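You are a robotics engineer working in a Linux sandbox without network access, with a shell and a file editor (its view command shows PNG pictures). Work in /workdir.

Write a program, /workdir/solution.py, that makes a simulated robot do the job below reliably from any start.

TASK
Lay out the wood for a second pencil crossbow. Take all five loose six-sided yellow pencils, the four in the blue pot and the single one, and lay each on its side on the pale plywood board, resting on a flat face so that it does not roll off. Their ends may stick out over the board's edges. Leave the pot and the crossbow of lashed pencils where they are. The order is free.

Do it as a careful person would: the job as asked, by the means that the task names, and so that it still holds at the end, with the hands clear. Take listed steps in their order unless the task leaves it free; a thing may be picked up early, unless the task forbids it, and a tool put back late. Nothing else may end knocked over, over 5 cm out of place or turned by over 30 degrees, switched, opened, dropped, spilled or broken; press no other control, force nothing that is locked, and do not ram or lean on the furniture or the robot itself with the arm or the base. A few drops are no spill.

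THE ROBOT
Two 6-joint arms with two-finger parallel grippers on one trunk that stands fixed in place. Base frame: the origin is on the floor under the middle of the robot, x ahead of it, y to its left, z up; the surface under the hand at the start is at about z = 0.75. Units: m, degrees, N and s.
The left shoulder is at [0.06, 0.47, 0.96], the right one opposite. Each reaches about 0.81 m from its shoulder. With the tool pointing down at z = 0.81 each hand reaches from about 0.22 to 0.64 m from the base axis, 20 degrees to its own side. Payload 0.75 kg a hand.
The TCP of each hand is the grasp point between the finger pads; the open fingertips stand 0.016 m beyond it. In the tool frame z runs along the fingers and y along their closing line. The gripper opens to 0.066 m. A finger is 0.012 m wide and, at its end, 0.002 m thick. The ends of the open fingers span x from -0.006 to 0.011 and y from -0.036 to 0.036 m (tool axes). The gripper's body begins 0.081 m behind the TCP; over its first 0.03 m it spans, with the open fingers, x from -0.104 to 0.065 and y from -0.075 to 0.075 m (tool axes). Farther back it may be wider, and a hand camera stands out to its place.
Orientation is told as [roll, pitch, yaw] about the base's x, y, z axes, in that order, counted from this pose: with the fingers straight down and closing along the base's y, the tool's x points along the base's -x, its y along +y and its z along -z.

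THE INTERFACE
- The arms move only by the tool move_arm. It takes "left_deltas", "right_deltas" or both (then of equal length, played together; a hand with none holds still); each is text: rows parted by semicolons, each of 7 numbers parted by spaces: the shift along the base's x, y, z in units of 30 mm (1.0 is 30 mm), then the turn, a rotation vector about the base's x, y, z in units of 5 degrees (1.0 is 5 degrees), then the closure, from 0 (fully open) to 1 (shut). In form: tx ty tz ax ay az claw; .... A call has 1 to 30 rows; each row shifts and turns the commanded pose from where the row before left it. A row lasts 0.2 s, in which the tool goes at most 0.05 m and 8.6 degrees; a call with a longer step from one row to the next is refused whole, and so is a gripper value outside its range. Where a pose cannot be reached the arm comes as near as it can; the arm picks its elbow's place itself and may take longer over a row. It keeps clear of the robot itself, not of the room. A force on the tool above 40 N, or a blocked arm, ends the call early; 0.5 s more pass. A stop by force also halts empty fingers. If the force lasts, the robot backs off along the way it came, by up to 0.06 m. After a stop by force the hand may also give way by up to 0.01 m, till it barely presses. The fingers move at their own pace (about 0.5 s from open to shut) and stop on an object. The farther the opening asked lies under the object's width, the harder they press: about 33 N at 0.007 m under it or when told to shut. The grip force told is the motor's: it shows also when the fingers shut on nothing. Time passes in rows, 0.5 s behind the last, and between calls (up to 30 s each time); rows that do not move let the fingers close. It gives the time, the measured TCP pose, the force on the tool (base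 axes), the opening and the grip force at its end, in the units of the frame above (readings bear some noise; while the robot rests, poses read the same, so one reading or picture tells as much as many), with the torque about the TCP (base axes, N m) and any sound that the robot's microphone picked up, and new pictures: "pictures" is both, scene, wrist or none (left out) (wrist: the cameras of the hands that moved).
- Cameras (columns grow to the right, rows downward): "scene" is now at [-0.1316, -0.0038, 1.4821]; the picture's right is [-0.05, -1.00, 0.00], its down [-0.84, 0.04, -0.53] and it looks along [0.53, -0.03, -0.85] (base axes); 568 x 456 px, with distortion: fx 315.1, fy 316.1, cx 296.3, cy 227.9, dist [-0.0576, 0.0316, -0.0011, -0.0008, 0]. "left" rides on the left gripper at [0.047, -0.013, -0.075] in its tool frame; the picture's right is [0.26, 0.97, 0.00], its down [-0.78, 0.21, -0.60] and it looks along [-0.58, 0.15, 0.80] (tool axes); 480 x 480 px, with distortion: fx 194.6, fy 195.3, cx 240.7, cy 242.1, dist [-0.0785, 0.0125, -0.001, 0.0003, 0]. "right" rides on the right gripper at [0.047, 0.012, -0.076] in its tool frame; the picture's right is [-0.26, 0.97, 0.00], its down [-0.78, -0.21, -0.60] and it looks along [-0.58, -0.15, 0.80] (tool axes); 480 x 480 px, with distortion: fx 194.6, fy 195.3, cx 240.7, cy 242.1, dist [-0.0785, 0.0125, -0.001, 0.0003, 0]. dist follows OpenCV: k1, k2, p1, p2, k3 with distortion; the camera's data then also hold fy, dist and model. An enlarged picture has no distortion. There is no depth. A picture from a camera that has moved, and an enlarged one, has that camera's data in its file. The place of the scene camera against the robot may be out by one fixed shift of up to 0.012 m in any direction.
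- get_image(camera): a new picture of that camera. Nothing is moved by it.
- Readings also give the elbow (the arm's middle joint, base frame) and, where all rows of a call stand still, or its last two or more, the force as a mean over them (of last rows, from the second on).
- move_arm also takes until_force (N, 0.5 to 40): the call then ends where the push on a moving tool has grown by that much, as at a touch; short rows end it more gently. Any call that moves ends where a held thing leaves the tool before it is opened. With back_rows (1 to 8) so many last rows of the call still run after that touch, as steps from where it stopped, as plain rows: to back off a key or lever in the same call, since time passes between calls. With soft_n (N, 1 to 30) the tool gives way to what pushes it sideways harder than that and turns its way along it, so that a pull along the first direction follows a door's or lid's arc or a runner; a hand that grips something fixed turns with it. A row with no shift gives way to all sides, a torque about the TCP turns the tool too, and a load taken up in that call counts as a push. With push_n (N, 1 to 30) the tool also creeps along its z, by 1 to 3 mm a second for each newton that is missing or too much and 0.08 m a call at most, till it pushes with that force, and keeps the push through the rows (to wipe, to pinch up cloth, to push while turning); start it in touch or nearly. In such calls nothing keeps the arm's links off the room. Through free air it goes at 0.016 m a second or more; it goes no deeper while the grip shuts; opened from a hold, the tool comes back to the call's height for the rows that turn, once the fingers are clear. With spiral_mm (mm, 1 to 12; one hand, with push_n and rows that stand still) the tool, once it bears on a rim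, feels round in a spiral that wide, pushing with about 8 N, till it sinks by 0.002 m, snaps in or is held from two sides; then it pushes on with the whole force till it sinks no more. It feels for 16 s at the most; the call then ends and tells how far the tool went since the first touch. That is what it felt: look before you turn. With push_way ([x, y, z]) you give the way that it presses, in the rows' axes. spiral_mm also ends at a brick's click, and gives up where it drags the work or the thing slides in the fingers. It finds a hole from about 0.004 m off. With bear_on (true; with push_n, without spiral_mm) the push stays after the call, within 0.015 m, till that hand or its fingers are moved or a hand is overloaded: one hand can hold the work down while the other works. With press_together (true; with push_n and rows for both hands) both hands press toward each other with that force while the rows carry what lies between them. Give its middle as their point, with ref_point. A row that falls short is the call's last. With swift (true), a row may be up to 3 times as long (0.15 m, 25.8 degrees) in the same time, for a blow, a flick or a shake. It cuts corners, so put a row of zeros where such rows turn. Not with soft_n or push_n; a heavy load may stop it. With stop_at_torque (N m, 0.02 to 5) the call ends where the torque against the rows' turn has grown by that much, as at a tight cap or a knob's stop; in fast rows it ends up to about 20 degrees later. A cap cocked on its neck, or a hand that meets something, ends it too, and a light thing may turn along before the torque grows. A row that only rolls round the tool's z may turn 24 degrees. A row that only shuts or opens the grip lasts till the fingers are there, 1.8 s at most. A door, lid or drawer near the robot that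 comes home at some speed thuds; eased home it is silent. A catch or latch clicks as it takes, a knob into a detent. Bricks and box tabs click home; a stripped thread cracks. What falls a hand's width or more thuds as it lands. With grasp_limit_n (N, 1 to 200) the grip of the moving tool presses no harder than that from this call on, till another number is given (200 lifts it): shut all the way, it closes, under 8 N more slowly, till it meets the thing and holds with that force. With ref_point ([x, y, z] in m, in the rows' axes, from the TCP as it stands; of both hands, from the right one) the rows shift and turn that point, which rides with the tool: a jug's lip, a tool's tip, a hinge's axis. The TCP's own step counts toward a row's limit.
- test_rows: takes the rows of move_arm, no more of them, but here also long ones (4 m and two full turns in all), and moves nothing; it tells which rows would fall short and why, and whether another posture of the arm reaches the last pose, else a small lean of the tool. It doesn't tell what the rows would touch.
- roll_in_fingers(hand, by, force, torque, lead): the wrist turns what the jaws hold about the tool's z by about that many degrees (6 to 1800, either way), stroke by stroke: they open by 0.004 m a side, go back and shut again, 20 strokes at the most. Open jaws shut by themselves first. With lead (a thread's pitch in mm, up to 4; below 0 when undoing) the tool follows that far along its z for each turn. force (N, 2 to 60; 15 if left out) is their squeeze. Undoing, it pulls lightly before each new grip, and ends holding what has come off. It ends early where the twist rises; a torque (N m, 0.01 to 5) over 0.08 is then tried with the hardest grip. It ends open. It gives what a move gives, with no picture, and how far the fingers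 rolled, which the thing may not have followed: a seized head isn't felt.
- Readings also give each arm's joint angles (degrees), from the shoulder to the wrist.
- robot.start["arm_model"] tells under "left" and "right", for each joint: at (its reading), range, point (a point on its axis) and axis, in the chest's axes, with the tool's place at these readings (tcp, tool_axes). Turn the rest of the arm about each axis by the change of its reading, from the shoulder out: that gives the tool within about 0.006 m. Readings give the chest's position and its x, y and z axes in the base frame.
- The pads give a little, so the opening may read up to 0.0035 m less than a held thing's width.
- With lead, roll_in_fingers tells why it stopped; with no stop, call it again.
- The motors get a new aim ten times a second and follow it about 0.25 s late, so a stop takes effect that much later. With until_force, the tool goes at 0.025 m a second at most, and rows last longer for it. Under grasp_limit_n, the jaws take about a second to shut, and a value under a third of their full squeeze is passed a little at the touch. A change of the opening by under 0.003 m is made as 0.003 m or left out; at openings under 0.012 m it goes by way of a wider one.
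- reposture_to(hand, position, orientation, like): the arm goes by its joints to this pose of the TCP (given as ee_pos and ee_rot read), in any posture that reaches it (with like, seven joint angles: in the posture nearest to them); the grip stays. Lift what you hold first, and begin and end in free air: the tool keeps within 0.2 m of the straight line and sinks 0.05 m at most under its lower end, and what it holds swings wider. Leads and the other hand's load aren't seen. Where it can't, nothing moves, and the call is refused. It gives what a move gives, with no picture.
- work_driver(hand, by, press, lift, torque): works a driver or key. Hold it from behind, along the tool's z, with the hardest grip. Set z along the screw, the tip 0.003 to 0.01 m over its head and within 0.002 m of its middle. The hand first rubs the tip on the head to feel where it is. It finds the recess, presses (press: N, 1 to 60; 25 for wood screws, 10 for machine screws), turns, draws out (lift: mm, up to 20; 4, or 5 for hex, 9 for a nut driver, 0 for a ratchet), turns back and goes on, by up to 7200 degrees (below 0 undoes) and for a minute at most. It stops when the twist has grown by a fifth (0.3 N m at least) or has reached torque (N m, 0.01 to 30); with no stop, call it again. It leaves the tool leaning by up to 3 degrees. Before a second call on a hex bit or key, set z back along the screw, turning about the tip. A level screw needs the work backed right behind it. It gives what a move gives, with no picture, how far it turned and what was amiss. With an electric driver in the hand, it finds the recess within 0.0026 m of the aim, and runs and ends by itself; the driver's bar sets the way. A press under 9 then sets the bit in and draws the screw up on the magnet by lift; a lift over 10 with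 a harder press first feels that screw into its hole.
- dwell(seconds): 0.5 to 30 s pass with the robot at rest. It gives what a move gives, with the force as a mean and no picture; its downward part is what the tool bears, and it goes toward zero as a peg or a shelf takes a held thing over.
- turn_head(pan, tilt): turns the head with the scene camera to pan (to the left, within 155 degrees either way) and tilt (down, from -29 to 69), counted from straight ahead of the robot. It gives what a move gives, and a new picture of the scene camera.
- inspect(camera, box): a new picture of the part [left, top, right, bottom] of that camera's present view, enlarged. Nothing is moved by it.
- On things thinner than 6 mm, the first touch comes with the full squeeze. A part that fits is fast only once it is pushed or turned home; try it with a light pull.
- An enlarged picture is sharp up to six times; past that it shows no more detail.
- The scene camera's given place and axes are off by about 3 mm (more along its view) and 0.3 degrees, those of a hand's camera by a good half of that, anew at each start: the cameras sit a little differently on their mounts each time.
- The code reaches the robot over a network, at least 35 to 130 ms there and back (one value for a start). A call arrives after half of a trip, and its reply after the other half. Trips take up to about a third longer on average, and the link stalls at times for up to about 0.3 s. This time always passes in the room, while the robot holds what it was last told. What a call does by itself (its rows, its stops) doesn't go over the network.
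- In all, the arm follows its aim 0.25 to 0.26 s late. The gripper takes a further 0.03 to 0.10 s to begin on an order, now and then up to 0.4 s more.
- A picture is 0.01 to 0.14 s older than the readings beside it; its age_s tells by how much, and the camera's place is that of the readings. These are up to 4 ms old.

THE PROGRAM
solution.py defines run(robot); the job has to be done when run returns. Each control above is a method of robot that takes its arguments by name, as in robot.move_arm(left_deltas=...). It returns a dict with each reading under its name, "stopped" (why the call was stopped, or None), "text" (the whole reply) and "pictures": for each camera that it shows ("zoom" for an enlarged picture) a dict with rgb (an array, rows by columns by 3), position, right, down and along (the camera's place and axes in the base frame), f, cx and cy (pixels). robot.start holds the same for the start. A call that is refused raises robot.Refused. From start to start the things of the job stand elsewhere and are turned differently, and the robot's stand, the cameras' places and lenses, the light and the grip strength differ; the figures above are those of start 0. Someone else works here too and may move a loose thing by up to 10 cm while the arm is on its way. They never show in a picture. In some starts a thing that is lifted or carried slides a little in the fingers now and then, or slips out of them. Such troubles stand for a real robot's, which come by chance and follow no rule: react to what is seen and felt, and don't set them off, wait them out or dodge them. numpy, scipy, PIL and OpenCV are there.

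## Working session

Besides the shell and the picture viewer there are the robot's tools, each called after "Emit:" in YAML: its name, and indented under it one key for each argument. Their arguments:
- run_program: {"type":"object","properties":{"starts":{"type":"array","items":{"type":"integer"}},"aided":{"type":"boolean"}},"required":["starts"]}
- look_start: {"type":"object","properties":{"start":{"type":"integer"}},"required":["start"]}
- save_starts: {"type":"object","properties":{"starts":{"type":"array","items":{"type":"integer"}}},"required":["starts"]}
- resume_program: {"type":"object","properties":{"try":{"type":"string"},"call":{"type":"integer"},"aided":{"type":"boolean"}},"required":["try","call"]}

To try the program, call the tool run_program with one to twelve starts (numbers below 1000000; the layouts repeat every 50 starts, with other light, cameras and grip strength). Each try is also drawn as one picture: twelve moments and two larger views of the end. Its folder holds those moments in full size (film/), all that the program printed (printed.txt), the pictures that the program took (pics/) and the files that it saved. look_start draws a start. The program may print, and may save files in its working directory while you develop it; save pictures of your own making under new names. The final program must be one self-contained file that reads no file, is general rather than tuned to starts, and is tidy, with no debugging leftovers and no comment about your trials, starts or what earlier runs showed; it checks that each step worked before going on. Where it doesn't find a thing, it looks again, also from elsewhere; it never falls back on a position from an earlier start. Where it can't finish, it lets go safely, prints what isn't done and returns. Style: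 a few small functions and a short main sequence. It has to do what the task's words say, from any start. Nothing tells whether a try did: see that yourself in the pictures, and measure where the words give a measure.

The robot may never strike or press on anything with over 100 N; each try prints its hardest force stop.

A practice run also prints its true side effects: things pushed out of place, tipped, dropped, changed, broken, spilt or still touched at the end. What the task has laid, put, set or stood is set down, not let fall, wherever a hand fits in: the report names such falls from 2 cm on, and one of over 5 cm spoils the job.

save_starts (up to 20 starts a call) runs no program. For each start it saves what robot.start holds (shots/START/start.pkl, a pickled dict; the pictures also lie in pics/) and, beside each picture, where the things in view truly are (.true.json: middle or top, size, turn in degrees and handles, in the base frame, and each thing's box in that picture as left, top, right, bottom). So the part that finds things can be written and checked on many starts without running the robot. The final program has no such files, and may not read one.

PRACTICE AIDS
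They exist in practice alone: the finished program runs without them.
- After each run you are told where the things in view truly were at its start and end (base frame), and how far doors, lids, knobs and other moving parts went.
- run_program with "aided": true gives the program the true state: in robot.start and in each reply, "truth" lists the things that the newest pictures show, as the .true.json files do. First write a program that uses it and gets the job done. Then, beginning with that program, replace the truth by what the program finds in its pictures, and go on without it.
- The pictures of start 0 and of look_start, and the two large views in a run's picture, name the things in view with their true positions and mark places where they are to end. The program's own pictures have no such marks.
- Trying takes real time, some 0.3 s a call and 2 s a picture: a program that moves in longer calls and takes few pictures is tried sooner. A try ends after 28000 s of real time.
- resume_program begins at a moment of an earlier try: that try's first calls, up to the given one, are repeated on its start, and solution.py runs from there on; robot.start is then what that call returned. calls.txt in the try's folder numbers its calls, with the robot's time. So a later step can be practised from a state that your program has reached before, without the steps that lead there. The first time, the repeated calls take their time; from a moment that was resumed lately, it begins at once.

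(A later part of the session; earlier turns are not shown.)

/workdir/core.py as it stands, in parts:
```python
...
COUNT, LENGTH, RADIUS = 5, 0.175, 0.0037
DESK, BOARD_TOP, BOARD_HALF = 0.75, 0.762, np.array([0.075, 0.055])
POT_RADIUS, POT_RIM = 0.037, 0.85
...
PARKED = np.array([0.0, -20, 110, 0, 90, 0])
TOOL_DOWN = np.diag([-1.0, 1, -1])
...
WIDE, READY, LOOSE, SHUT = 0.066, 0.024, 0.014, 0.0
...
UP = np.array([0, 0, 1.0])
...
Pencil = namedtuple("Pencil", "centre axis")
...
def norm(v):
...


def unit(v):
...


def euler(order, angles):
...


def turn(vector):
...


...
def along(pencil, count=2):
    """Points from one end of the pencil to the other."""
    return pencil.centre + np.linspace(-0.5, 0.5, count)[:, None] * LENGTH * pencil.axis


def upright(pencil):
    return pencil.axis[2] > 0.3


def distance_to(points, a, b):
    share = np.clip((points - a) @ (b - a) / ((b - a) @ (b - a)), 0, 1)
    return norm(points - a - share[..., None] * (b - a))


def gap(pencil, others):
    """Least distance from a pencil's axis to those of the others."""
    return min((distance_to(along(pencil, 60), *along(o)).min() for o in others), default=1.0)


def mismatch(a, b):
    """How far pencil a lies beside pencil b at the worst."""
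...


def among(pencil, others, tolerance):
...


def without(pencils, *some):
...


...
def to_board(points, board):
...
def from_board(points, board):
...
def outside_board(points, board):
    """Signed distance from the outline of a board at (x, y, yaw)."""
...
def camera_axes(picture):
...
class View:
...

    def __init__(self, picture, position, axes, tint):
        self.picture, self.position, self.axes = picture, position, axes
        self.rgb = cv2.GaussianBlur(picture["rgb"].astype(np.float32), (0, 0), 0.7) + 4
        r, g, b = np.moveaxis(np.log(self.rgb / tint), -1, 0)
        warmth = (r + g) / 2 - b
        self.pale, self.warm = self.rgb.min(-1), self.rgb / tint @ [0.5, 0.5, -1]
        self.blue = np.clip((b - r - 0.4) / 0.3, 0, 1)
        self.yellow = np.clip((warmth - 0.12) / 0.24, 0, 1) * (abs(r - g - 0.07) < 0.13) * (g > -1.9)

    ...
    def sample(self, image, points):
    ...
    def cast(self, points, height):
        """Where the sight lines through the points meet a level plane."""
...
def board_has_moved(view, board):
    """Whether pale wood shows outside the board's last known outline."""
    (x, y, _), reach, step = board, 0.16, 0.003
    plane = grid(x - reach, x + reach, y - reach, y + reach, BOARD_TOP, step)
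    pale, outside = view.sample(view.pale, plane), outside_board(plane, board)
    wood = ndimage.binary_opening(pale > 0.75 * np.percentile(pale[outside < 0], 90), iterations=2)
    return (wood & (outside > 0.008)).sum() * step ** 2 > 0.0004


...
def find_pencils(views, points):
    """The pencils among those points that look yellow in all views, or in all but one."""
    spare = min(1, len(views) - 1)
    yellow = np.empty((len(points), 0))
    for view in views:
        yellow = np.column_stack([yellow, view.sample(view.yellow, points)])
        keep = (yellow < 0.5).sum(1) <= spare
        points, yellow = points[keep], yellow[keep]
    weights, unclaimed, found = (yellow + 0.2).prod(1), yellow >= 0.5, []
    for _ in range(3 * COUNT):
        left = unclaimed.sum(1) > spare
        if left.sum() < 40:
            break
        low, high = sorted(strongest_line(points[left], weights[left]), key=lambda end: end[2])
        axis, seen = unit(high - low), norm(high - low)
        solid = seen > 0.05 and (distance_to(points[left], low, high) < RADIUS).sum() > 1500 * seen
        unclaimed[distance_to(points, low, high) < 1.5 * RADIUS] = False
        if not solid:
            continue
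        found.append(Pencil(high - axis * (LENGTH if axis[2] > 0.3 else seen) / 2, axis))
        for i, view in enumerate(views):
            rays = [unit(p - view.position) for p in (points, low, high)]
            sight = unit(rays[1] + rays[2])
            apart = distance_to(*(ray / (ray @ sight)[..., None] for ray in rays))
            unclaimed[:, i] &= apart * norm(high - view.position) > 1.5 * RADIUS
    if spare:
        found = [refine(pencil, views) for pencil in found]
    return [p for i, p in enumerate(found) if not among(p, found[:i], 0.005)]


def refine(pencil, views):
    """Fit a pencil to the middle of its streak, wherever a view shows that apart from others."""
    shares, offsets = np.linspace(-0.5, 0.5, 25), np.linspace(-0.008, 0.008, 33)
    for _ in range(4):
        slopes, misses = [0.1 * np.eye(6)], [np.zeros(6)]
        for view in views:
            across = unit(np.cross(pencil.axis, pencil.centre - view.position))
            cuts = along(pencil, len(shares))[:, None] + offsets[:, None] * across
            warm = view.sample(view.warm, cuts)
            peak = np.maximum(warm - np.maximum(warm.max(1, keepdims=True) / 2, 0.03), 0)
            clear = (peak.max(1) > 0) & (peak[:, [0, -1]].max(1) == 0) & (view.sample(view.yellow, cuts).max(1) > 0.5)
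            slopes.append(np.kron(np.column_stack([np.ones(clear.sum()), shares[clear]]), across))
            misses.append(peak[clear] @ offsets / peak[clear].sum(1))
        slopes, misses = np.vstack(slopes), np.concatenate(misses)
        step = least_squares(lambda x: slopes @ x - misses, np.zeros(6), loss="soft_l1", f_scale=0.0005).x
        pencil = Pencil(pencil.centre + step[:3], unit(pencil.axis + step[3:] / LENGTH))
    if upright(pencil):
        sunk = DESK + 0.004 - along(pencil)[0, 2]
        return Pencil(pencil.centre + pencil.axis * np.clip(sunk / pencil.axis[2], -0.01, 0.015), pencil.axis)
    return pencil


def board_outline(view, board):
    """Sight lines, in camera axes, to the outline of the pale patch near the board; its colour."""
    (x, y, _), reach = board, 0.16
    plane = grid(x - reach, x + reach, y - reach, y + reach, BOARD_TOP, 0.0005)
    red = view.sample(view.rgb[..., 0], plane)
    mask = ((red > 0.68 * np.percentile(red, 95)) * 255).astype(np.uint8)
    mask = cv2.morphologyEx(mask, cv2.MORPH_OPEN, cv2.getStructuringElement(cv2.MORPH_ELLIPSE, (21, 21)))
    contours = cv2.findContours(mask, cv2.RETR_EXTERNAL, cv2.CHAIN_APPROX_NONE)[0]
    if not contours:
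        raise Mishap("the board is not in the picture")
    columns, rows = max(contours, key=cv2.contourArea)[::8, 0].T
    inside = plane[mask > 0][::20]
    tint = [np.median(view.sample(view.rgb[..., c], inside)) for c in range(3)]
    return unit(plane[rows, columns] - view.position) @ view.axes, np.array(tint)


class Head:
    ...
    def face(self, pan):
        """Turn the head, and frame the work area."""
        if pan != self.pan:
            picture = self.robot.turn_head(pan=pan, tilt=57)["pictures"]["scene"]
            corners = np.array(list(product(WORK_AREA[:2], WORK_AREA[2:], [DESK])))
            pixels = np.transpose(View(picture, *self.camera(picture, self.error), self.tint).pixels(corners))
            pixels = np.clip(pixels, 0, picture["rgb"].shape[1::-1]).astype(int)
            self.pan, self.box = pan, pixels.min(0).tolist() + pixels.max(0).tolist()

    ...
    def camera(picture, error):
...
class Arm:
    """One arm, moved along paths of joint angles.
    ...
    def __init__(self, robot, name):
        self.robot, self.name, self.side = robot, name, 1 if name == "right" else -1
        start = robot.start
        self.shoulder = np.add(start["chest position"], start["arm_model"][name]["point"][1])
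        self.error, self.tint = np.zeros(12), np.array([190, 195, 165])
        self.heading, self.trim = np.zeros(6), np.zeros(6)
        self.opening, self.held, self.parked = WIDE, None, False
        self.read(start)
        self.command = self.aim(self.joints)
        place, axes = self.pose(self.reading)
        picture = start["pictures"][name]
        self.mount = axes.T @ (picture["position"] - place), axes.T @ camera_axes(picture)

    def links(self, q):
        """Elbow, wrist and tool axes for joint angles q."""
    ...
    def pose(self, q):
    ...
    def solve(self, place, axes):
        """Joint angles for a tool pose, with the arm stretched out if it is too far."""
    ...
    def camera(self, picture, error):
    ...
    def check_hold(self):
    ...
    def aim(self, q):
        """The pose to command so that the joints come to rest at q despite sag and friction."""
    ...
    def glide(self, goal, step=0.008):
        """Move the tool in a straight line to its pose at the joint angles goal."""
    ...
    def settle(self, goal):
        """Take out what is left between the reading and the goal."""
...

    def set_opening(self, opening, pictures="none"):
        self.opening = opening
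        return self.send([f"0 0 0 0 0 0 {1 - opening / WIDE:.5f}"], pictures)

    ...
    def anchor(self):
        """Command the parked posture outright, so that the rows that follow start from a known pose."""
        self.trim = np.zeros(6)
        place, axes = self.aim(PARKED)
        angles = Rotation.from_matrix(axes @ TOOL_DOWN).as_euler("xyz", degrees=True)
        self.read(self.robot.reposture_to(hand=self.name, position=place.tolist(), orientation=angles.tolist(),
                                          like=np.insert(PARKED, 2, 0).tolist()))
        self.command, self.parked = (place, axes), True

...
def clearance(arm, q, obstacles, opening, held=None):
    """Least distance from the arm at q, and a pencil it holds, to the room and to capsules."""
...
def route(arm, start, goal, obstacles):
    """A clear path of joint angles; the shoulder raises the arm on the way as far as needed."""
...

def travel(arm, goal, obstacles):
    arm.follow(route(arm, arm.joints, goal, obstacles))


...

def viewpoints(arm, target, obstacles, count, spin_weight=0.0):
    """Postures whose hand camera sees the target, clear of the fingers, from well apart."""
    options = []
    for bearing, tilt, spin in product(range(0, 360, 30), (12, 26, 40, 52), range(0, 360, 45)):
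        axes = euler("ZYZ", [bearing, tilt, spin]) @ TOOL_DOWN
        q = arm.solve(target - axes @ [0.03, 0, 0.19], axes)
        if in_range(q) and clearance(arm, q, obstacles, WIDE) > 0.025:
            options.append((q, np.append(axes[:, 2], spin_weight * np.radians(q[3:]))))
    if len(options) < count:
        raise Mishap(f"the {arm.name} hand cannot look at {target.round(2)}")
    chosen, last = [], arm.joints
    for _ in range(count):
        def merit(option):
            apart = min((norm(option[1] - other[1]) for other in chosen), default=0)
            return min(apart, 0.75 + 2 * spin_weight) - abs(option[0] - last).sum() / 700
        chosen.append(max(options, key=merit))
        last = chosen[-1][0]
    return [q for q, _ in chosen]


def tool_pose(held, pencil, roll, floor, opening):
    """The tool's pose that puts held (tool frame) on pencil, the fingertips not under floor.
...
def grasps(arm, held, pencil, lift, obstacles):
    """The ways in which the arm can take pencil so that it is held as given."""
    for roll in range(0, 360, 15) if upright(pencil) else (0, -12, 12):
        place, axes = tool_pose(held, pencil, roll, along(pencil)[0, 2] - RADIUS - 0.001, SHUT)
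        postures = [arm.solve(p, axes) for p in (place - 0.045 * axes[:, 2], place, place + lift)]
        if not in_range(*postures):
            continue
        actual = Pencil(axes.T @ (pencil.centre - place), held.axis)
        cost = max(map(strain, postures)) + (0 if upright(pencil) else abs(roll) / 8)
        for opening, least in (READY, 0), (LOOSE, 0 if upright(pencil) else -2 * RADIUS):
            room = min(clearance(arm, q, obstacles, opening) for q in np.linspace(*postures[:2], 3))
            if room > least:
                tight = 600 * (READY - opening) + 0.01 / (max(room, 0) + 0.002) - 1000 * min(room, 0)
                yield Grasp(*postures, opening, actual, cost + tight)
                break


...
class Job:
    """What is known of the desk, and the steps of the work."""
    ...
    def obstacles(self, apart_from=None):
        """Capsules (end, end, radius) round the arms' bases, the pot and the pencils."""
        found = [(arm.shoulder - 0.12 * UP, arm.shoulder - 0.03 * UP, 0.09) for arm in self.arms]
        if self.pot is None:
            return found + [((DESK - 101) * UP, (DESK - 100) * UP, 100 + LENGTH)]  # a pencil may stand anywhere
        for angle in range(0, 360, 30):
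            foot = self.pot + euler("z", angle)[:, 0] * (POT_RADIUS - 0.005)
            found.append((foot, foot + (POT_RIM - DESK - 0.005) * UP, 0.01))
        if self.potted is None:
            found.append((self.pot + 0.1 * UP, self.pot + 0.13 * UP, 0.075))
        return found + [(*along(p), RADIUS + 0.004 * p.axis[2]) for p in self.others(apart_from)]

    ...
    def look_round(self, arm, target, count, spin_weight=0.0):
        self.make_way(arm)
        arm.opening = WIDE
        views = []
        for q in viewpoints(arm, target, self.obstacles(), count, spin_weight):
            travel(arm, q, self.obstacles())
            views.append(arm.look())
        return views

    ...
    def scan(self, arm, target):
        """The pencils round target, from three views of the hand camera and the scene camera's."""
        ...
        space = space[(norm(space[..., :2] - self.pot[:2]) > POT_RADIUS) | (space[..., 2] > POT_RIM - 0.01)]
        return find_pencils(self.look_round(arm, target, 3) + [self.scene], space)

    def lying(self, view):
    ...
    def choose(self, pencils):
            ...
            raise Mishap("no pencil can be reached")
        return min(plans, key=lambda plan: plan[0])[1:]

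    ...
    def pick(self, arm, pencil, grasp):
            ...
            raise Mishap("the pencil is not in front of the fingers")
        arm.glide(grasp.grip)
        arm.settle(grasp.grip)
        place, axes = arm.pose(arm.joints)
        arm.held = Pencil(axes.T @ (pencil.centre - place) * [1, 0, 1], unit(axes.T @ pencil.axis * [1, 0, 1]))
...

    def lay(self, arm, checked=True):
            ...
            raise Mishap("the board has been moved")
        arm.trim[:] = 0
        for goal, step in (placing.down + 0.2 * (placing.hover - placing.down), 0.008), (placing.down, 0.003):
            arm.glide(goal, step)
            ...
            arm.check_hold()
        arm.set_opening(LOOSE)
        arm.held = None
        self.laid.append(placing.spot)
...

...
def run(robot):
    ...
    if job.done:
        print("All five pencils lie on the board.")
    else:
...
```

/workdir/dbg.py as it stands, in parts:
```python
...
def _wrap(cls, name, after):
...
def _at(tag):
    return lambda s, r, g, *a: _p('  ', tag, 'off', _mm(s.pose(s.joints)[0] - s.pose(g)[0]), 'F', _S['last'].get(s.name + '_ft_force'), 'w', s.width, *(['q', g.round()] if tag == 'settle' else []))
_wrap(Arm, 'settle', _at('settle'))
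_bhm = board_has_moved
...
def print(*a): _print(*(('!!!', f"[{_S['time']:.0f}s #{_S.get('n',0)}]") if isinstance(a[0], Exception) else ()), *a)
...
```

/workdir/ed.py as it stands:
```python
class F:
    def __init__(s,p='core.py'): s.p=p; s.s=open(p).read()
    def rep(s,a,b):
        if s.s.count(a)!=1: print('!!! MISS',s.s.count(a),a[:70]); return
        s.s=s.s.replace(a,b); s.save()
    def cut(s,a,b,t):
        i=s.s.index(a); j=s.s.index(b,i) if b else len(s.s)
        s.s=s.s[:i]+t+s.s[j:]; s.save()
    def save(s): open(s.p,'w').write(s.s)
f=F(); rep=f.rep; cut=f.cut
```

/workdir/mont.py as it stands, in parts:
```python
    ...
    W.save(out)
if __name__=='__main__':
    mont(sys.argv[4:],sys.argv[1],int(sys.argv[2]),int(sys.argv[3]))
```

```bash
cd /workdir && python3 - <<'E'
from ed import *
cut('    if upright(pencil):\n        sunk','def board_outline','''    return pencil


def grounded(pencil):
    """The pencil brought to rest on the desk, the board or the pot's floor, if it is that near."""
    heights = along(pencil)[:, 2]
    if upright(pencil):
        rise = np.clip(DESK + 0.005 - heights[0], -0.01, 0.03)
        return Pencil(pencil.centre + pencil.axis * rise / pencil.axis[2], pencil.axis)
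    for level in DESK + RADIUS, BOARD_TOP + RADIUS:
        if abs(heights - level).max() < 0.004:
            return Pencil(np.array([*pencil.centre[:2], level]), unit(pencil.axis * [1, 1, 0]))
    return pencil


''')
rep('''        found = [refine(pencil, views) for pencil in found]
    return [p for i, p in enumerate(found) if not among(p, found[:i], 0.005)]''','''        found = [grounded(refine(pencil, views)) for pencil in found]
    return [p for i, p in enumerate(found) if along(p)[:, 2].min() > DESK - 0.015 and not among(p, found[:i], 0.005)]''')
rep('''    def set_opening(''','''    def close_in(self, goal):
        """Settle in free air just short of the goal, then go the rest gently."""
        share = min(0.008 / norm(self.pose(goal)[0] - self.pose(self.joints)[0]), 1)
        near = goal + share * (self.joints - goal)
        self.glide(near)
        self.settle(near)
        self.glide(goal, 0.003)

    def set_opening(''')
rep('''        arm.glide(grasp.grip)
        arm.settle(grasp.grip)
''','''        arm.close_in(grasp.grip)
''')
cut('        arm.trim[:] = 0\n','        arm.set_opening(LOOSE)\n        arm.held = None','''        arm.close_in(placing.down)
        arm.check_hold()
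''')
rep('''def travel(arm, goal, obstacles):
''','''def travel(arm, goal, obstacles):
    arm.trim = np.zeros(6)
''')
rep('''        self.trim = np.zeros(6)
        place, axes = self.aim(PARKED)''','''        place, axes = self.aim(PARKED)''')
rep("along(pencil)[0, 2] - RADIUS - 0.001, SHUT)","along(pencil)[:, 2].min() - RADIUS - 0.001, SHUT)")
d=F('dbg.py'); d.rep("_wrap(Arm, 'settle', _at('settle'))","_wrap(Arm, 'close_in', _at('settle'))")
E
cat > mock.py <<'E'
"""offline kinematic mock: python3 mock.py first last [faults]  (tests logic and reach only)"""
import sys, pickle, io, contextlib, traceback, time, numpy as np, core
from core import *
np.set_printoptions(suppress=True, precision=3, linewidth=200)
class Refused(Exception): pass
class Mock:
    Refused = Refused
    def __init__(s, seed, faults):
        s.rng = r = np.random.default_rng(seed); s.faults = faults; s.t = 0; s.worst = (1, '')
        s.start = pickle.load(open(f'shots/{seed % 20}/start.pkl', 'rb'))
        s.A = {n: Arm(s, n) for n in ('left', 'right')}
        for a in s.A.values():
            a.off = r.normal(0, 1, 12) * Arm.SPREAD * .6; a.cmd = a.command; a.grip = None; a.last = a.reading
        s.pot = np.array([r.choice([.27, .32, .37]), r.choice([-.15, -.2, -.25]), DESK])
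        s.P = [Pencil(s.pot + [.02, .45, RADIUS], np.array([1., 0, 0]))]
        for b in (17, 108, 197, 286):
            ax = euler('ZY', [b, 12])[:, 2]; s.P.append(Pencil(s.pot + euler('z', b)[:, 0] * .028 + [0, 0, .09], ax))
        while True:
            s.board = np.array([r.uniform(.27, .43), r.uniform(-.08, .15), r.uniform(0, 180)])
            if s.free(s.board): break
    def free(s, b): return outside_board(s.pot, b) > .055 and all(outside_board(along(p, 20), b).min() > .015 for p in s.P if p.centre[2] < .76)
    def pencils(s):
        P = list(s.P)
        for a in s.A.values():
            if a.grip: p, R = s.true(a); P.append(Pencil(p + R @ a.grip.centre, R @ a.grip.axis))
        return P
    def true(s, a): return a.pose(a.reading + a.off[:6])
    def render(s, pic, o, R):
        h, w = pic['rgb'].shape[:2]; u, v = np.meshgrid(np.arange(w), np.arange(h))
        d = unit(np.dstack([(u - pic['cx']) / pic['f'], (v - pic['cy']) / pic['f'], np.ones((h, w))]) @ R.T).astype(np.float32)
        dz = np.minimum(d[..., 2], -1e-3); T = (DESK - o[2]) / dz; im = np.zeros((h, w, 3), np.float32) + [66, 68, 62]
        def put(t, m, c): m = m & (t < T) & (t > 0); T[m] = t[m]; im[m] = c
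        t = (BOARD_TOP - o[2]) / dz; put(t, outside_board(o + d * t[..., None], s.board) < 0, [190, 195, 165])
        e = (o - s.pot)[:2]; a = (d[..., :2] ** 2).sum(-1) + 1e-9; b = d[..., :2] @ e; D = b * b - a * (e @ e - POT_RADIUS ** 2)
        for sg in (1, -1):
            t = (-b + sg * np.sqrt(abs(D))) / a; z = o[2] + t * d[..., 2]; put(t, (D > 0) & (z > DESK) & (z < POT_RIM), [35, 62, 78])
        for p in s.pencils():
            e = o - p.centre; da = d @ p.axis; de = d @ e; t = (da * (e @ p.axis) - de) / (1 - da * da + 1e-9)
            k = np.clip(e @ p.axis + t * da, -.085, .085); t = k * da - de
            put(t, (e @ e - 2 * k * (e @ p.axis) + k * k - t * t) < RADIUS ** 2, [150, 135, 60])
        return dict(pic, rgb=im.astype(np.uint8), dist=np.zeros(5), fy=pic['f'])
    def reply(s, stopped=None, **pics):
        r = dict(stopped=stopped, pictures=pics, time=s.t)
        for n, a in s.A.items():
            p, R = a.pose(a.reading); r.update({n + '_ee_pos': p, n + '_ee_rot': Rotation.from_matrix(R @ TOOL_DOWN).as_euler('xyz', degrees=True), n + '_opening': a.width})
        return r
    def goto(s, a):
        qc = a.solve(*a.cmd); q = a.reading
        for _ in range(3):
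            reach = norm((a.links(q)[1] - a.shoulder)[:2]); mid = qc + [0, 2.92 * reach, .35, 0, 0, 0]
            fr = np.array([.14, .26 + 1.75 * reach, .38, .19, .19, .2]); q = np.clip(a.reading, mid - fr, mid + fr)
        a.reading = q
        obs = [(*along(p), RADIUS) for p in s.P if upright(p)] * (a.width > .03 or bool(a.grip and s.true(a)[0][2] > .99))
        obs += [(f, f + .1 * UP, .002) for f in (s.pot + euler('z', k)[:, 0] * POT_RADIUS for k in range(0, 360, 20))]
        s.worst = min(s.worst, (round(clearance(a, q + a.off[:6], obs, a.width, a.grip), 4), f'{a.name}@{s.t:.0f}'))
    def fall(s, a, wild):
        p, R = s.true(a); c, ax = p + R @ a.grip.centre, R @ a.grip.axis; a.grip = None
        if wild: c = c + s.rng.normal(0, .02, 3); ax = euler('z', s.rng.uniform(0, 360))[:, 0]
        if norm((c - s.pot)[:2]) < .06: s.P.append(Pencil(s.pot + [0, 0.01, .08], euler('x', -30)[:, 2])); return
        z = (BOARD_TOP if outside_board(c, s.board) < 0 else DESK) + RADIUS
        new = Pencil(np.array([*c[:2], z]), unit(ax * [1, 1, 0]))
        if gap(new, s.P) < .005: new = Pencil(new.centre + .007 * UP, new.axis)
        if not wild and c[2] - z > .012: print('MOCK high release', c[2] - z)
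        if not wild and z < BOARD_TOP: print('MOCK relay')
        s.P.append(new)
    def move_arm(s, pictures, **k):
        (n, rows), = k.items(); a = s.A[n[:-7]]; rows = np.array([r.split() for r in rows.split(';')], float); s.t += .6
        if norm(rows[:, :3]).max() * .03 > .05 or norm(rows[:, 3:6]).max() * 5 > 8.6 or rows[:, 6].min() < 0: raise Refused(f'MOCK row too long {norm(rows[:, :3]).max() * 30:.0f} {norm(rows[:, 3:6]).max() * 5:.1f}')
        for r in rows:
            a.cmd = a.cmd[0] + .03 * r[:3], turn(5 * r[3:6]) @ a.cmd[1]; s.goto(a); s.t += .2; p, R = s.true(a)
            if r[6] > .95 and not a.grip and a.width > .01:
                for x in s.P:
                    h = Pencil(R.T @ (x.centre - p), R.T @ x.axis); q = along(h, 200)
                    if ((abs(q[:, 0]) < .004) & (abs(q[:, 1]) < a.width / 2) & (abs(q[:, 2]) < .016)).any():
                        a.grip = Pencil(h.centre * [1, 0, 1], unit(h.axis * [1, 0, 1])); s.P = without(s.P, x); break
            if r[6] < .9 and a.grip: s.fall(a, False)
            a.width = .006 if a.grip else WIDE * (1 - r[6])
            if s.faults and a.grip and s.rng.random() < .004: s.fall(a, True); a.width = 0; return s.reply('MOCK slip')
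        if s.faults and s.rng.random() < .01:
            for _ in range(50):
                b = s.board + [*s.rng.uniform(-.07, .07, 2), s.rng.uniform(-20, 20)]
                if s.free(b) and .28 < b[0] < .45:
                    s.P = [Pencil(from_board(to_board(p.centre, s.board), b), euler('z', b[2] - s.board[2]) @ p.axis) if outside_board(p.centre, s.board) < 0 else p for p in s.P]
                    s.board = b; print('MOCK board moved', round(s.t)); break
        if pictures == 'none': return s.reply()
        return s.reply(**{a.name: s.render(s.start['pictures'][a.name], *a.camera(dict(joints=a.reading), a.off))})
    def reposture_to(s, hand, position, orientation, like):
        a = s.A[hand]; a.cmd = np.array(position), euler('xyz', orientation) @ TOOL_DOWN; s.goto(a); return s.reply()
    def turn_head(s, pan, tilt): return s.reply(scene=s.start['pictures']['scene'])
    def inspect(s, camera, box):
        pic = dict(s.start['pictures']['scene'], f=420, cx=284, cy=228)
        return s.reply(zoom=s.render(pic, np.array(pic['position']) + .004, camera_axes(pic)))
def one(seed):
    m = Mock(seed, len(sys.argv) > 3); b0 = m.board; buf = io.StringIO(); t = time.time()
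    with contextlib.redirect_stdout(buf):
        try: run(m)
        except Exception: print(traceback.format_exc()[-600:])
    on = sum(outside_board(p.centre, m.board) < 0 and abs(p.centre[2] - BOARD_TOP - RADIUS) < .001 for p in m.P)
    return f"{seed} on={on} pot {m.pot[:2]} board {b0.round(2)} sim {m.t:.0f} cpu {time.time() - t:.0f} worst {m.worst[0]} {m.worst[1]} | " + ' | '.join(l[:400] for l in buf.getvalue().split('\n') if l and not l.startswith('All five'))
if __name__ == '__main__':
    from multiprocessing import Pool
    for r in Pool(2).imap(one, range(int(sys.argv[1]), int(sys.argv[2]))): print(r, flush=True)
E
export OMP_NUM_THREADS=1 OPENBLAS_NUM_THREADS=1; timeout 570 python3 mock.py 0 10
```

```text
0 on=0 pot [ 0.27 -0.2 ] board [  0.33   0.15 176.55] sim 1 cpu 0 worst 0.168 left@1 | s)}, pictures=pictures) |   File "/workdir/mock.py", line 70, in move_arm |     a.cmd = a.cmd[0] + .03 * r[:3], turn(5 * r[3:6]) @ a.cmd[1]; s.goto(a); s.t += .2; p, R = s.true(a) |                                                                  ~~~~~~^^^ |   File "/workdir/mock.py", line 53, in goto |     obs = [(*along(p), RADIUS) for p in s.P if upright(p)] * (a.width > .03 or bool(a.grip and s.true(a)[0][2] > .99)) |           ~~~~~~~~~~~~~~~~~~~~~~~~~~~~~~~~~~~~~~~~~~~~~~~~~^~~~~~~~~~~~~~~~~~~~~~~~~~~~~~~~~~~~~~~~~~~~~~~~~~~~~~~~~~~ | TypeError: can't multiply sequence by non-int of type 'numpy.bool'
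1 on=0 pot [ 0.37 -0.25] board [ 0.39  0.04 49.84] sim 1 cpu 0 worst 0.1161 left@1 | s)}, pictures=pictures) |   File "/workdir/mock.py", line 70, in move_arm |     a.cmd = a.cmd[0] + .03 * r[:3], turn(5 * r[3:6]) @ a.cmd[1]; s.goto(a); s.t += .2; p, R = s.true(a) |                                                                  ~~~~~~^^^ |   File "/workdir/mock.py", line 53, in goto |     obs = [(*along(p), RADIUS) for p in s.P if upright(p)] * (a.width > .03 or bool(a.grip and s.true(a)[0][2] > .99)) |           ~~~~~~~~~~~~~~~~~~~~~~~~~~~~~~~~~~~~~~~~~~~~~~~~~^~~~~~~~~~~~~~~~~~~~~~~~~~~~~~~~~~~~~~~~~~~~~~~~~~~~~~~~~~~ | TypeError: can't multiply sequence by non-int of type 'numpy.bool'
2 on=0 pot [ 0.37 -0.15] board [  0.42   0.03 124.88] sim 1 cpu 0 worst 0.0982 left@1 | s)}, pictures=pictures) |   File "/workdir/mock.py", line 70, in move_arm |     a.cmd = a.cmd[0] + .03 * r[:3], turn(5 * r[3:6]) @ a.cmd[1]; s.goto(a); s.t += .2; p, R = s.true(a) |                                                                  ~~~~~~^^^ |   File "/workdir/mock.py", line 53, in goto |     obs = [(*along(p), RADIUS) for p in s.P if upright(p)] * (a.width > .03 or bool(a.grip and s.true(a)[0][2] > .99)) |           ~~~~~~~~~~~~~~~~~~~~~~~~~~~~~~~~~~~~~~~~~~~~~~~~~^~~~~~~~~~~~~~~~~~~~~~~~~~~~~~~~~~~~~~~~~~~~~~~~~~~~~~~~~~~ | TypeError: can't multiply sequence by non-int of type 'numpy.bool'
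3 on=0 pot [ 0.27 -0.25] board [  0.36   0.03 139.19] sim 1 cpu 0 worst 0.1755 left@1 | s)}, pictures=pictures) |   File "/workdir/mock.py", line 70, in move_arm |     a.cmd = a.cmd[0] + .03 * r[:3], turn(5 * r[3:6]) @ a.cmd[1]; s.goto(a); s.t += .2; p, R = s.true(a) |                                                                  ~~~~~~^^^ |   File "/workdir/mock.py", line 53, in goto |     obs = [(*along(p), RADIUS) for p in s.P if upright(p)] * (a.width > .03 or bool(a.grip and s.true(a)[0][2] > .99)) |           ~~~~~~~~~~~~~~~~~~~~~~~~~~~~~~~~~~~~~~~~~~~~~~~~~^~~~~~~~~~~~~~~~~~~~~~~~~~~~~~~~~~~~~~~~~~~~~~~~~~~~~~~~~~~ | TypeError: can't multiply sequence by non-int of type 'numpy.bool'
4 on=0 pot [ 0.32 -0.2 ] board [  0.35   0.04 172.54] sim 1 cpu 0 worst 0.1246 left@1 | s)}, pictures=pictures) |   File "/workdir/mock.py", line 70, in move_arm |     a.cmd = a.cmd[0] + .03 * r[:3], turn(5 * r[3:6]) @ a.cmd[1]; s.goto(a); s.t += .2; p, R = s.true(a) |                                                                  ~~~~~~^^^ |   File "/workdir/mock.py", line 53, in goto |     obs = [(*along(p), RADIUS) for p in s.P if upright(p)] * (a.width > .03 or bool(a.grip and s.true(a)[0][2] > .99)) |           ~~~~~~~~~~~~~~~~~~~~~~~~~~~~~~~~~~~~~~~~~~~~~~~~~^~~~~~~~~~~~~~~~~~~~~~~~~~~~~~~~~~~~~~~~~~~~~~~~~~~~~~~~~~~ | TypeError: can't multiply sequence by non-int of type 'numpy.bool'
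5 on=0 pot [ 0.32 -0.25] board [  0.41  -0.03 161.18] sim 1 cpu 0 worst 0.17 left@1 | s)}, pictures=pictures) |   File "/workdir/mock.py", line 70, in move_arm |     a.cmd = a.cmd[0] + .03 * r[:3], turn(5 * r[3:6]) @ a.cmd[1]; s.goto(a); s.t += .2; p, R = s.true(a) |                                                                  ~~~~~~^^^ |   File "/workdir/mock.py", line 53, in goto |     obs = [(*along(p), RADIUS) for p in s.P if upright(p)] * (a.width > .03 or bool(a.grip and s.true(a)[0][2] > .99)) |           ~~~~~~~~~~~~~~~~~~~~~~~~~~~~~~~~~~~~~~~~~~~~~~~~~^~~~~~~~~~~~~~~~~~~~~~~~~~~~~~~~~~~~~~~~~~~~~~~~~~~~~~~~~~~ | TypeError: can't multiply sequence by non-int of type 'numpy.bool'
6 on=0 pot [ 0.27 -0.15] board [ 0.41 -0.05 79.14] sim 1 cpu 0 worst 0.1064 left@1 | s)}, pictures=pictures) |   File "/workdir/mock.py", line 70, in move_arm |     a.cmd = a.cmd[0] + .03 * r[:3], turn(5 * r[3:6]) @ a.cmd[1]; s.goto(a); s.t += .2; p, R = s.true(a) |                                                                  ~~~~~~^^^ |   File "/workdir/mock.py", line 53, in goto |     obs = [(*along(p), RADIUS) for p in s.P if upright(p)] * (a.width > .03 or bool(a.grip and s.true(a)[0][2] > .99)) |           ~~~~~~~~~~~~~~~~~~~~~~~~~~~~~~~~~~~~~~~~~~~~~~~~~^~~~~~~~~~~~~~~~~~~~~~~~~~~~~~~~~~~~~~~~~~~~~~~~~~~~~~~~~~~ | TypeError: can't multiply sequence by non-int of type 'numpy.bool'
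7 on=0 pot [ 0.32 -0.15] board [  0.35   0.03 165.09] sim 1 cpu 0 worst 0.1008 left@1 | s)}, pictures=pictures) |   File "/workdir/mock.py", line 70, in move_arm |     a.cmd = a.cmd[0] + .03 * r[:3], turn(5 * r[3:6]) @ a.cmd[1]; s.goto(a); s.t += .2; p, R = s.true(a) |                                                                  ~~~~~~^^^ |   File "/workdir/mock.py", line 53, in goto |     obs = [(*along(p), RADIUS) for p in s.P if upright(p)] * (a.width > .03 or bool(a.grip and s.true(a)[0][2] > .99)) |           ~~~~~~~~~~~~~~~~~~~~~~~~~~~~~~~~~~~~~~~~~~~~~~~~~^~~~~~~~~~~~~~~~~~~~~~~~~~~~~~~~~~~~~~~~~~~~~~~~~~~~~~~~~~~ | TypeError: can't multiply sequence by non-int of type 'numpy.bool'
8 on=0 pot [ 0.37 -0.15] board [ 0.3   0.01 70.8 ] sim 1 cpu 0 worst 0.1111 left@1 | s)}, pictures=pictures) |   File "/workdir/mock.py", line 70, in move_arm |     a.cmd = a.cmd[0] + .03 * r[:3], turn(5 * r[3:6]) @ a.cmd[1]; s.goto(a); s.t += .2; p, R = s.true(a) |                                                                  ~~~~~~^^^ |   File "/workdir/mock.py", line 53, in goto |     obs = [(*along(p), RADIUS) for p in s.P if upright(p)] * (a.width > .03 or bool(a.grip and s.true(a)[0][2] > .99)) |           ~~~~~~~~~~~~~~~~~~~~~~~~~~~~~~~~~~~~~~~~~~~~~~~~~^~~~~~~~~~~~~~~~~~~~~~~~~~~~~~~~~~~~~~~~~~~~~~~~~~~~~~~~~~~ | TypeError: can't multiply sequence by non-int of type 'numpy.bool'
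9 on=0 pot [ 0.27 -0.25] board [ 0.42  0.08 99.81] sim 1 cpu 0 worst 0.1123 left@1 | s)}, pictures=pictures) |   File "/workdir/mock.py", line 70, in move_arm |     a.cmd = a.cmd[0] + .03 * r[:3], turn(5 * r[3:6]) @ a.cmd[1]; s.goto(a); s.t += .2; p, R = s.true(a) |                                                                  ~~~~~~^^^ |   File "/workdir/mock.py", line 53, in goto |     obs = [(*along(p), RADIUS) for p in s.P if upright(p)] * (a.width > .03 or bool(a.grip and s.true(a)[0][2] > .99)) |           ~~~~~~~~~~~~~~~~~~~~~~~~~~~~~~~~~~~~~~~~~~~~~~~~~^~~~~~~~~~~~~~~~~~~~~~~~~~~~~~~~~~~~~~~~~~~~~~~~~~~~~~~~~~~ | TypeError: can't multiply sequence by non-int of type 'numpy.bool'
```

```bash
cd /workdir && sed -i 's/\* (a.width > .03 or bool(a.grip and s.true(a)\[0\]\[2\] > .99))/* bool(a.width > .03 or (a.grip and s.true(a)[0][2] > 1.04))/' mock.py && sed -i 's/print(r, flush=True)/print(r, flush=True); "Error" in r and sys.exit()/' mock.py && sed -i '2i import os; os.environ["OMP_NUM_THREADS"] = os.environ["OPENBLAS_NUM_THREADS"] = "1"' mock.py; timeout 570 python3 mock.py 0 16
```

```text
0 on=5 pot [ 0.27 -0.2 ] board [  0.33   0.15 176.55] sim 562 cpu 16 worst 0.0036 right@359 | the pencil is not in front of the fingers
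1 on=5 pot [ 0.37 -0.25] board [ 0.39  0.04 49.84] sim 507 cpu 20 worst 0.0036 right@325 | 
2 on=3 pot [ 0.37 -0.15] board [  0.42   0.03 124.88] sim 633 cpu 22 worst 0.0018 right@339 | the pencil is not in front of the fingers | the pencil is not in front of the fingers | the pencil is not in front of the fingers | the pencil is not in front of the fingers | the pencil is not in front of the fingers | the pencil is not in front of the fingers | Not done: 3 of the five pencils have been laid on the board.
3 on=5 pot [ 0.27 -0.25] board [  0.36   0.03 139.19] sim 494 cpu 14 worst 0.0035 right@313 | 
4 on=5 pot [ 0.32 -0.2 ] board [  0.35   0.04 172.54] sim 513 cpu 14 worst -0.0016 right@264 | 
5 on=5 pot [ 0.32 -0.25] board [  0.41  -0.03 161.18] sim 562 cpu 15 worst 0.0035 right@348 | 
6 on=4 pot [ 0.27 -0.15] board [ 0.41 -0.05 79.14] sim 621 cpu 24 worst 0.0034 right@378 | the pencil is not in front of the fingers | the pencil is not in front of the fingers | the pencil is not in front of the fingers | the pencil is not in front of the fingers | the pencil is not in front of the fingers | the pencil is not in front of the fingers | Not done: 3 of the five pencils have been laid on the board.
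7 on=5 pot [ 0.32 -0.15] board [  0.35   0.03 165.09] sim 506 cpu 15 worst -0.0306 right@11 | 
8 on=5 pot [ 0.37 -0.15] board [ 0.3   0.01 70.8 ] sim 480 cpu 17 worst 0.0012 right@442 | 
9 on=5 pot [ 0.27 -0.25] board [ 0.42  0.08 99.81] sim 484 cpu 21 worst 0.0034 right@302 | 
10 on=5 pot [ 0.27 -0.2 ] board [  0.32  -0.02 109.06] sim 591 cpu 23 worst 0.003 right@554 | the pencil is not in front of the fingers | the pencil is not in front of the fingers
11 on=5 pot [ 0.37 -0.2 ] board [  0.36  -0.03 144.4 ] sim 538 cpu 16 worst 0.0035 right@334 | 
12 on=5 pot [ 0.27 -0.15] board [  0.42   0.07 156.88] sim 502 cpu 17 worst 0.0032 right@376 | 
13 on=5 pot [ 0.32 -0.15] board [ 0.37  0.14 21.12] sim 483 cpu 13 worst 0.0037 right@360 | 
14 on=5 pot [ 0.32 -0.25] board [  0.27  -0.04 156.84] sim 544 cpu 15 worst 0.0004 right@500 | 
15 on=5 pot [ 0.37 -0.2 ] board [  0.36  -0.02 144.02] sim 535 cpu 17 worst 0.0035 right@401 | 
```

```bash
cd /workdir && cat > mdbg.py <<'E'
import sys, mock, core
from mock import *
m = Mock(int(sys.argv[1]), len(sys.argv) > 2)
def e(p): 
    t = min(m.pencils(), key=lambda t: mismatch(p, t)); return f"{p.centre.round(3)} lean {np.degrees(np.arccos(p.axis[2])):.0f} err {((p.centre - t.centre) * 1000).round()}"
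def wrap(name, after):
    f = getattr(Job, name)
    def g(s, *a, **k): r = f(s, *a, **k); after(s, r); return r
    setattr(Job, name, g)
wrap('scan', lambda s, r: print(round(m.t), 'scan', len(r), [e(p) for p in r if min(norm(p.centre - t.centre) for t in m.pencils()) > .006]))
wrap('survey', lambda s, r: print('  survey potted', len(s.potted), 'laid', len(s.laid), [e(p) for p in s.strays]))
wrap('choose', lambda s, r: print('  choose', r[0].name, e(r[1]), r[2].opening, round(r[2].cost, 1)))
run(m)
E
python3 mdbg.py 2 | cut -c1-200 | head -22;  python3 mdbg.py 6 | cut -c1-200 | head -20
```

```text
153 scan 5 ['[ 0.359 -0.167  0.836] lean 22 err [16. -9. -4.]']
  survey potted 5 laid 0 ['[0.382 0.296 0.766] lean 90 err [-8. -4. 12.]']
185 scan 1 []
  choose left [0.39  0.3   0.754] lean 90 err [-0.  0.  0.] 0.024 2.5
239 scan 4 []
  survey potted 4 laid 1 []
  choose left [ 0.397 -0.142  0.841] lean 12 err [-0. -0.  1.] 0.024 2.6
308 scan 4 ['[ 0.362 -0.168  0.84 ] lean 8 err [-16.   9.   0.]']
  survey potted 4 laid 2 []
  choose right [ 0.361 -0.124  0.841] lean 12 err [-0. -0.  1.] 0.024 2.4
370 scan 3 ['[ 0.436 -0.042  0.81 ] lean 34 err [ 19. -71.  45.]']
  survey potted 3 laid 3 []
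  choose left [ 0.436 -0.042  0.81 ] lean 34 err [ 19. -71.  45.] 0.024 1.3
the pencil is not in front of the fingers
416 scan 3 ['[ 0.436 -0.042  0.81 ] lean 34 err [ 19. -71.  45.]']
  survey potted 3 laid 3 []
  choose left [ 0.436 -0.042  0.81 ] lean 34 err [ 19. -71.  45.] 0.024 1.3
the pencil is not in front of the fingers
463 scan 3 ['[ 0.436 -0.042  0.81 ] lean 34 err [ 19. -71.  45.]']
  survey potted 3 laid 3 []
  choose left [ 0.436 -0.042  0.81 ] lean 34 err [ 19. -71.  45.] 0.024 1.3
the pencil is not in front of the fingers
155 scan 4 []
  survey potted 4 laid 0 ['[0.281 0.296 0.766] lean 90 err [-9. -4. 12.]']
187 scan 1 []
  choose left [0.29  0.3   0.754] lean 90 err [-0.  0.  0.] 0.024 3.2
242 scan 4 []
  survey potted 4 laid 1 []
  choose right [ 0.277 -0.177  0.84 ] lean 13 err [-0.  0.  0.] 0.024 2.3
303 scan 3 []
  survey potted 3 laid 2 []
  choose right [ 0.297 -0.142  0.841] lean 12 err [ 0. -0.  1.] 0.024 1.5
362 scan 3 ['[ 0.385 -0.093  0.809] lean 89 err [-23. -45.  43.]']
  survey potted 2 laid 3 []
  choose right [ 0.243 -0.158  0.841] lean 12 err [-0. -0.  1.] 0.024 1.8
424 scan 5 ['[ 0.374 -0.088  0.802] lean 92 err [-15. -44.  36.]', '[ 0.371 -0.149  0.766] lean 90 err [ -18. -105.    0.]', '[ 0.367 -0.085  0.855] lean 90 err [-22. -41.  90.]', '[ 0.372 -0.086  0.8
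  survey potted 2 laid 3 []
  choose right [ 0.367 -0.085  0.855] lean 90 err [-22. -41.  90.] 0.024 1.0
the pencil is not in front of the fingers
462 scan 5 ['[ 0.374 -0.088  0.802] lean 92 err [-15. -44.  36.]', '[ 0.371 -0.149  0.766] lean 90 err [ -18. -105.    0.]', '[ 0.367 -0.085  0.855] lean 90 err [-22. -41.  90.]', '[ 0.372 -0.086  0.8
  survey potted 2 laid 3 []
  choose right [ 0.367 -0.085  0.855] lean 90 err [-22. -41.  90.] 0.024 1.0
```

```bash
cd /workdir && cat > /tmp/m2.py <<'E'
import sys; sys.path.insert(0,'/workdir')
import mock, core
from mock import *
m = Mock(int(sys.argv[1]), False)
fp=core.find_pencils
def g(views,points):
    r=fp(views,points)
    if len(views)>1 and any(min(norm(p.centre - t.centre) for t in m.pencils()) > .006 for p in r):
        print(round(m.t), [ (v.position-m.pot-[0,0,.13]).round(2).tolist() for v in views])
        for p in r:
            pts=along(p,40); pts=pts[(pts[:,2]>POT_RIM)|(norm((pts-m.pot)[:,:2])>.04)]
            print('   ',round(min(norm(p.centre - t.centre) for t in m.pencils())*1000), [round(float(v.sample(v.yellow,pts).mean()),2) for v in views])
        if m.t>360: sys.exit()
    return r
core.find_pencils=g
run(m)
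E
python3 /tmp/m2.py 2
```

```text
153 [[-0.02, -0.16, 0.21], [-0.13, -0.02, 0.23], [-0.19, 0.09, 0.17], [-0.49, 0.17, 0.62]]
    2 [0.94, 1.0, 1.0, 1.0]
    1 [1.0, 1.0, 1.0, 1.0]
    1 [1.0, 1.0, 1.0, 0.98]
    1 [1.0, 1.0, 1.0, 1.0]
    19 [0.43, 1.0, 1.0, 1.0]
308 [[-0.02, -0.16, 0.21], [-0.18, -0.02, 0.2], [-0.07, -0.03, 0.26], [-0.49, 0.17, 0.62]]
    1 [1.0, 1.0, 1.0, 1.0]
    1 [1.0, 1.0, 1.0, 1.0]
    1 [1.0, 1.0, 1.0, 1.0]
    18 [1.0, 0.0, 1.0, 1.0]
370 [[-0.02, -0.16, 0.21], [-0.18, -0.02, 0.2], [-0.07, -0.03, 0.26], [-0.49, 0.17, 0.62]]
    1 [1.0, 1.0, 1.0, 1.0]
    1 [1.0, 1.0, 1.0, 1.0]
    86 [0.41, 0.44, 0.88, 0.37]
```

```bash
cd /workdir && python3 - <<'E'
from ed import *
rep('''    if spare:
        found = [grounded(refine(pencil, views)) for pencil in found]
    return [p for i, p in enumerate(found) if along(p)[:, 2].min() > DESK - 0.015 and not among(p, found[:i], 0.005)]''','''    return found''')
rep('''def board_outline(view, board):''','''def is_real(pencil, views, pot):
    """Whether the pencil rests on something, and shows in each view where the pot doesn't hide it."""
    points = along(pencil, 44)[2:-2]
    foot = along(pencil)[:, 2].min()
    on_rim = abs(pencil.centre[2] - POT_RIM) < 0.03 and norm((points - pot)[:, :2]).min() < POT_RADIUS
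    for view in views:
        hidden = np.any([(points[:, 2] < z) & (norm((view.cast(points, z) - pot)[:, :2]) < POT_RADIUS + 0.004)
                         for z in np.linspace(DESK, POT_RIM, 8)], axis=0)
        end_on = abs(unit(points[-1] - view.position) @ pencil.axis) > 0.97
        if not end_on and hidden.mean() < 0.85 and view.sample(view.yellow, points[~hidden]).mean() < 0.5:
            return False
    return on_rim or DESK - 0.015 < foot < BOARD_TOP + 0.02


def board_outline(view, board):''')
rep('''        return find_pencils(self.look_round(arm, target, 3) + [self.scene], space)
''','''        views = self.look_round(arm, target, 3) + [self.scene]
        found = [grounded(refine(pencil, views)) for pencil in find_pencils(views, space)]
        found = [p for p in found if is_real(p, views if upright(p) else views[:-1], self.pot)]
        return [p for i, p in enumerate(found) if not among(p, found[:i], 0.005)]
''')
rep("def viewpoints(arm, target, obstacles, count, spin_weight=0.0):","def viewpoints(arm, target, eye, obstacles, count, spin_weight):")
rep('clear of the fingers, from well apart."""','clear of the fingers, apart from each other and from eye."""')
rep('''    chosen, last = [], arm.joints
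    for _ in range(count):
        def merit(option):
            apart = min((norm(option[1] - other[1]) for other in chosen), default=0)
            return min(apart, 0.75 + 2 * spin_weight) - abs(option[0] - last).sum() / 700
        chosen.append(max(options, key=merit))
        last = chosen[-1][0]
    return [q for q, _ in chosen]''','''
    def merit(option):
        apart = min(norm(option[1] - other[1]) for other in chosen)
        return min(apart, 0.75 + 2 * spin_weight) - abs(option[0] - chosen[-1][0]).sum() / 1000

    chosen = [(arm.joints, np.append(unit(target - eye), np.zeros(3)))]
    for _ in range(count):
        chosen.append(max(options, key=merit))
    return [q for q, _ in chosen[1:]]''')
rep("viewpoints(arm, target, self.obstacles(), count","viewpoints(arm, target, self.scene.position, self.obstacles(), count")
rep("        return min(plans, key=lambda plan: plan[0])[1:]","        return sorted(plans, key=lambda plan: plan[0])[self.mishaps // 2 % len(plans)][1:]")
E
cat > /tmp/m3.py <<'E'
import sys; sys.path.insert(0,'/workdir')
from mock import *
for s in range(20):
    m=Mock(s,False); j=Job(m); out=[]
    for a in j.arms:
        path=[a.joints]+route(a,a.joints,PARKED,j.obstacles())
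        c=[clearance(a,q,j.obstacles()[-1:],WIDE) for q in path]; out.append((a.pose(a.joints)[0].round(2),round(c[0],3),round(min(c),3),len(path)))
    if min(o[2] for o in out)<0.03: print(s,*[x for o in out for x in o])
E
python3 /tmp/m3.py; timeout 500 python3 mock.py 0 40 | grep -v 'on=5.* | $'
```

```text
2 [0.35 0.04 0.96] 0.015 0.015 51 [ 0.35 -0.23  1.08] 0.109 0.098 30
7 [0.35 0.05 0.96] 0.015 0.015 49 [ 0.49 -0.35  0.98] -0.032 -0.032 30
10 [ 0.29 -0.03  0.96] 0.014 0.014 60 [ 0.31 -0.39  1.  ] 0.057 0.057 12
11 [0.35 0.05 0.96] 0.016 0.016 49 [ 0.35 -0.32  1.  ] 0.065 0.065 17
14 [0.35 0.01 0.96] 0.014 0.014 58 [ 0.39 -0.36  1.  ] 0.06 0.06 17
```

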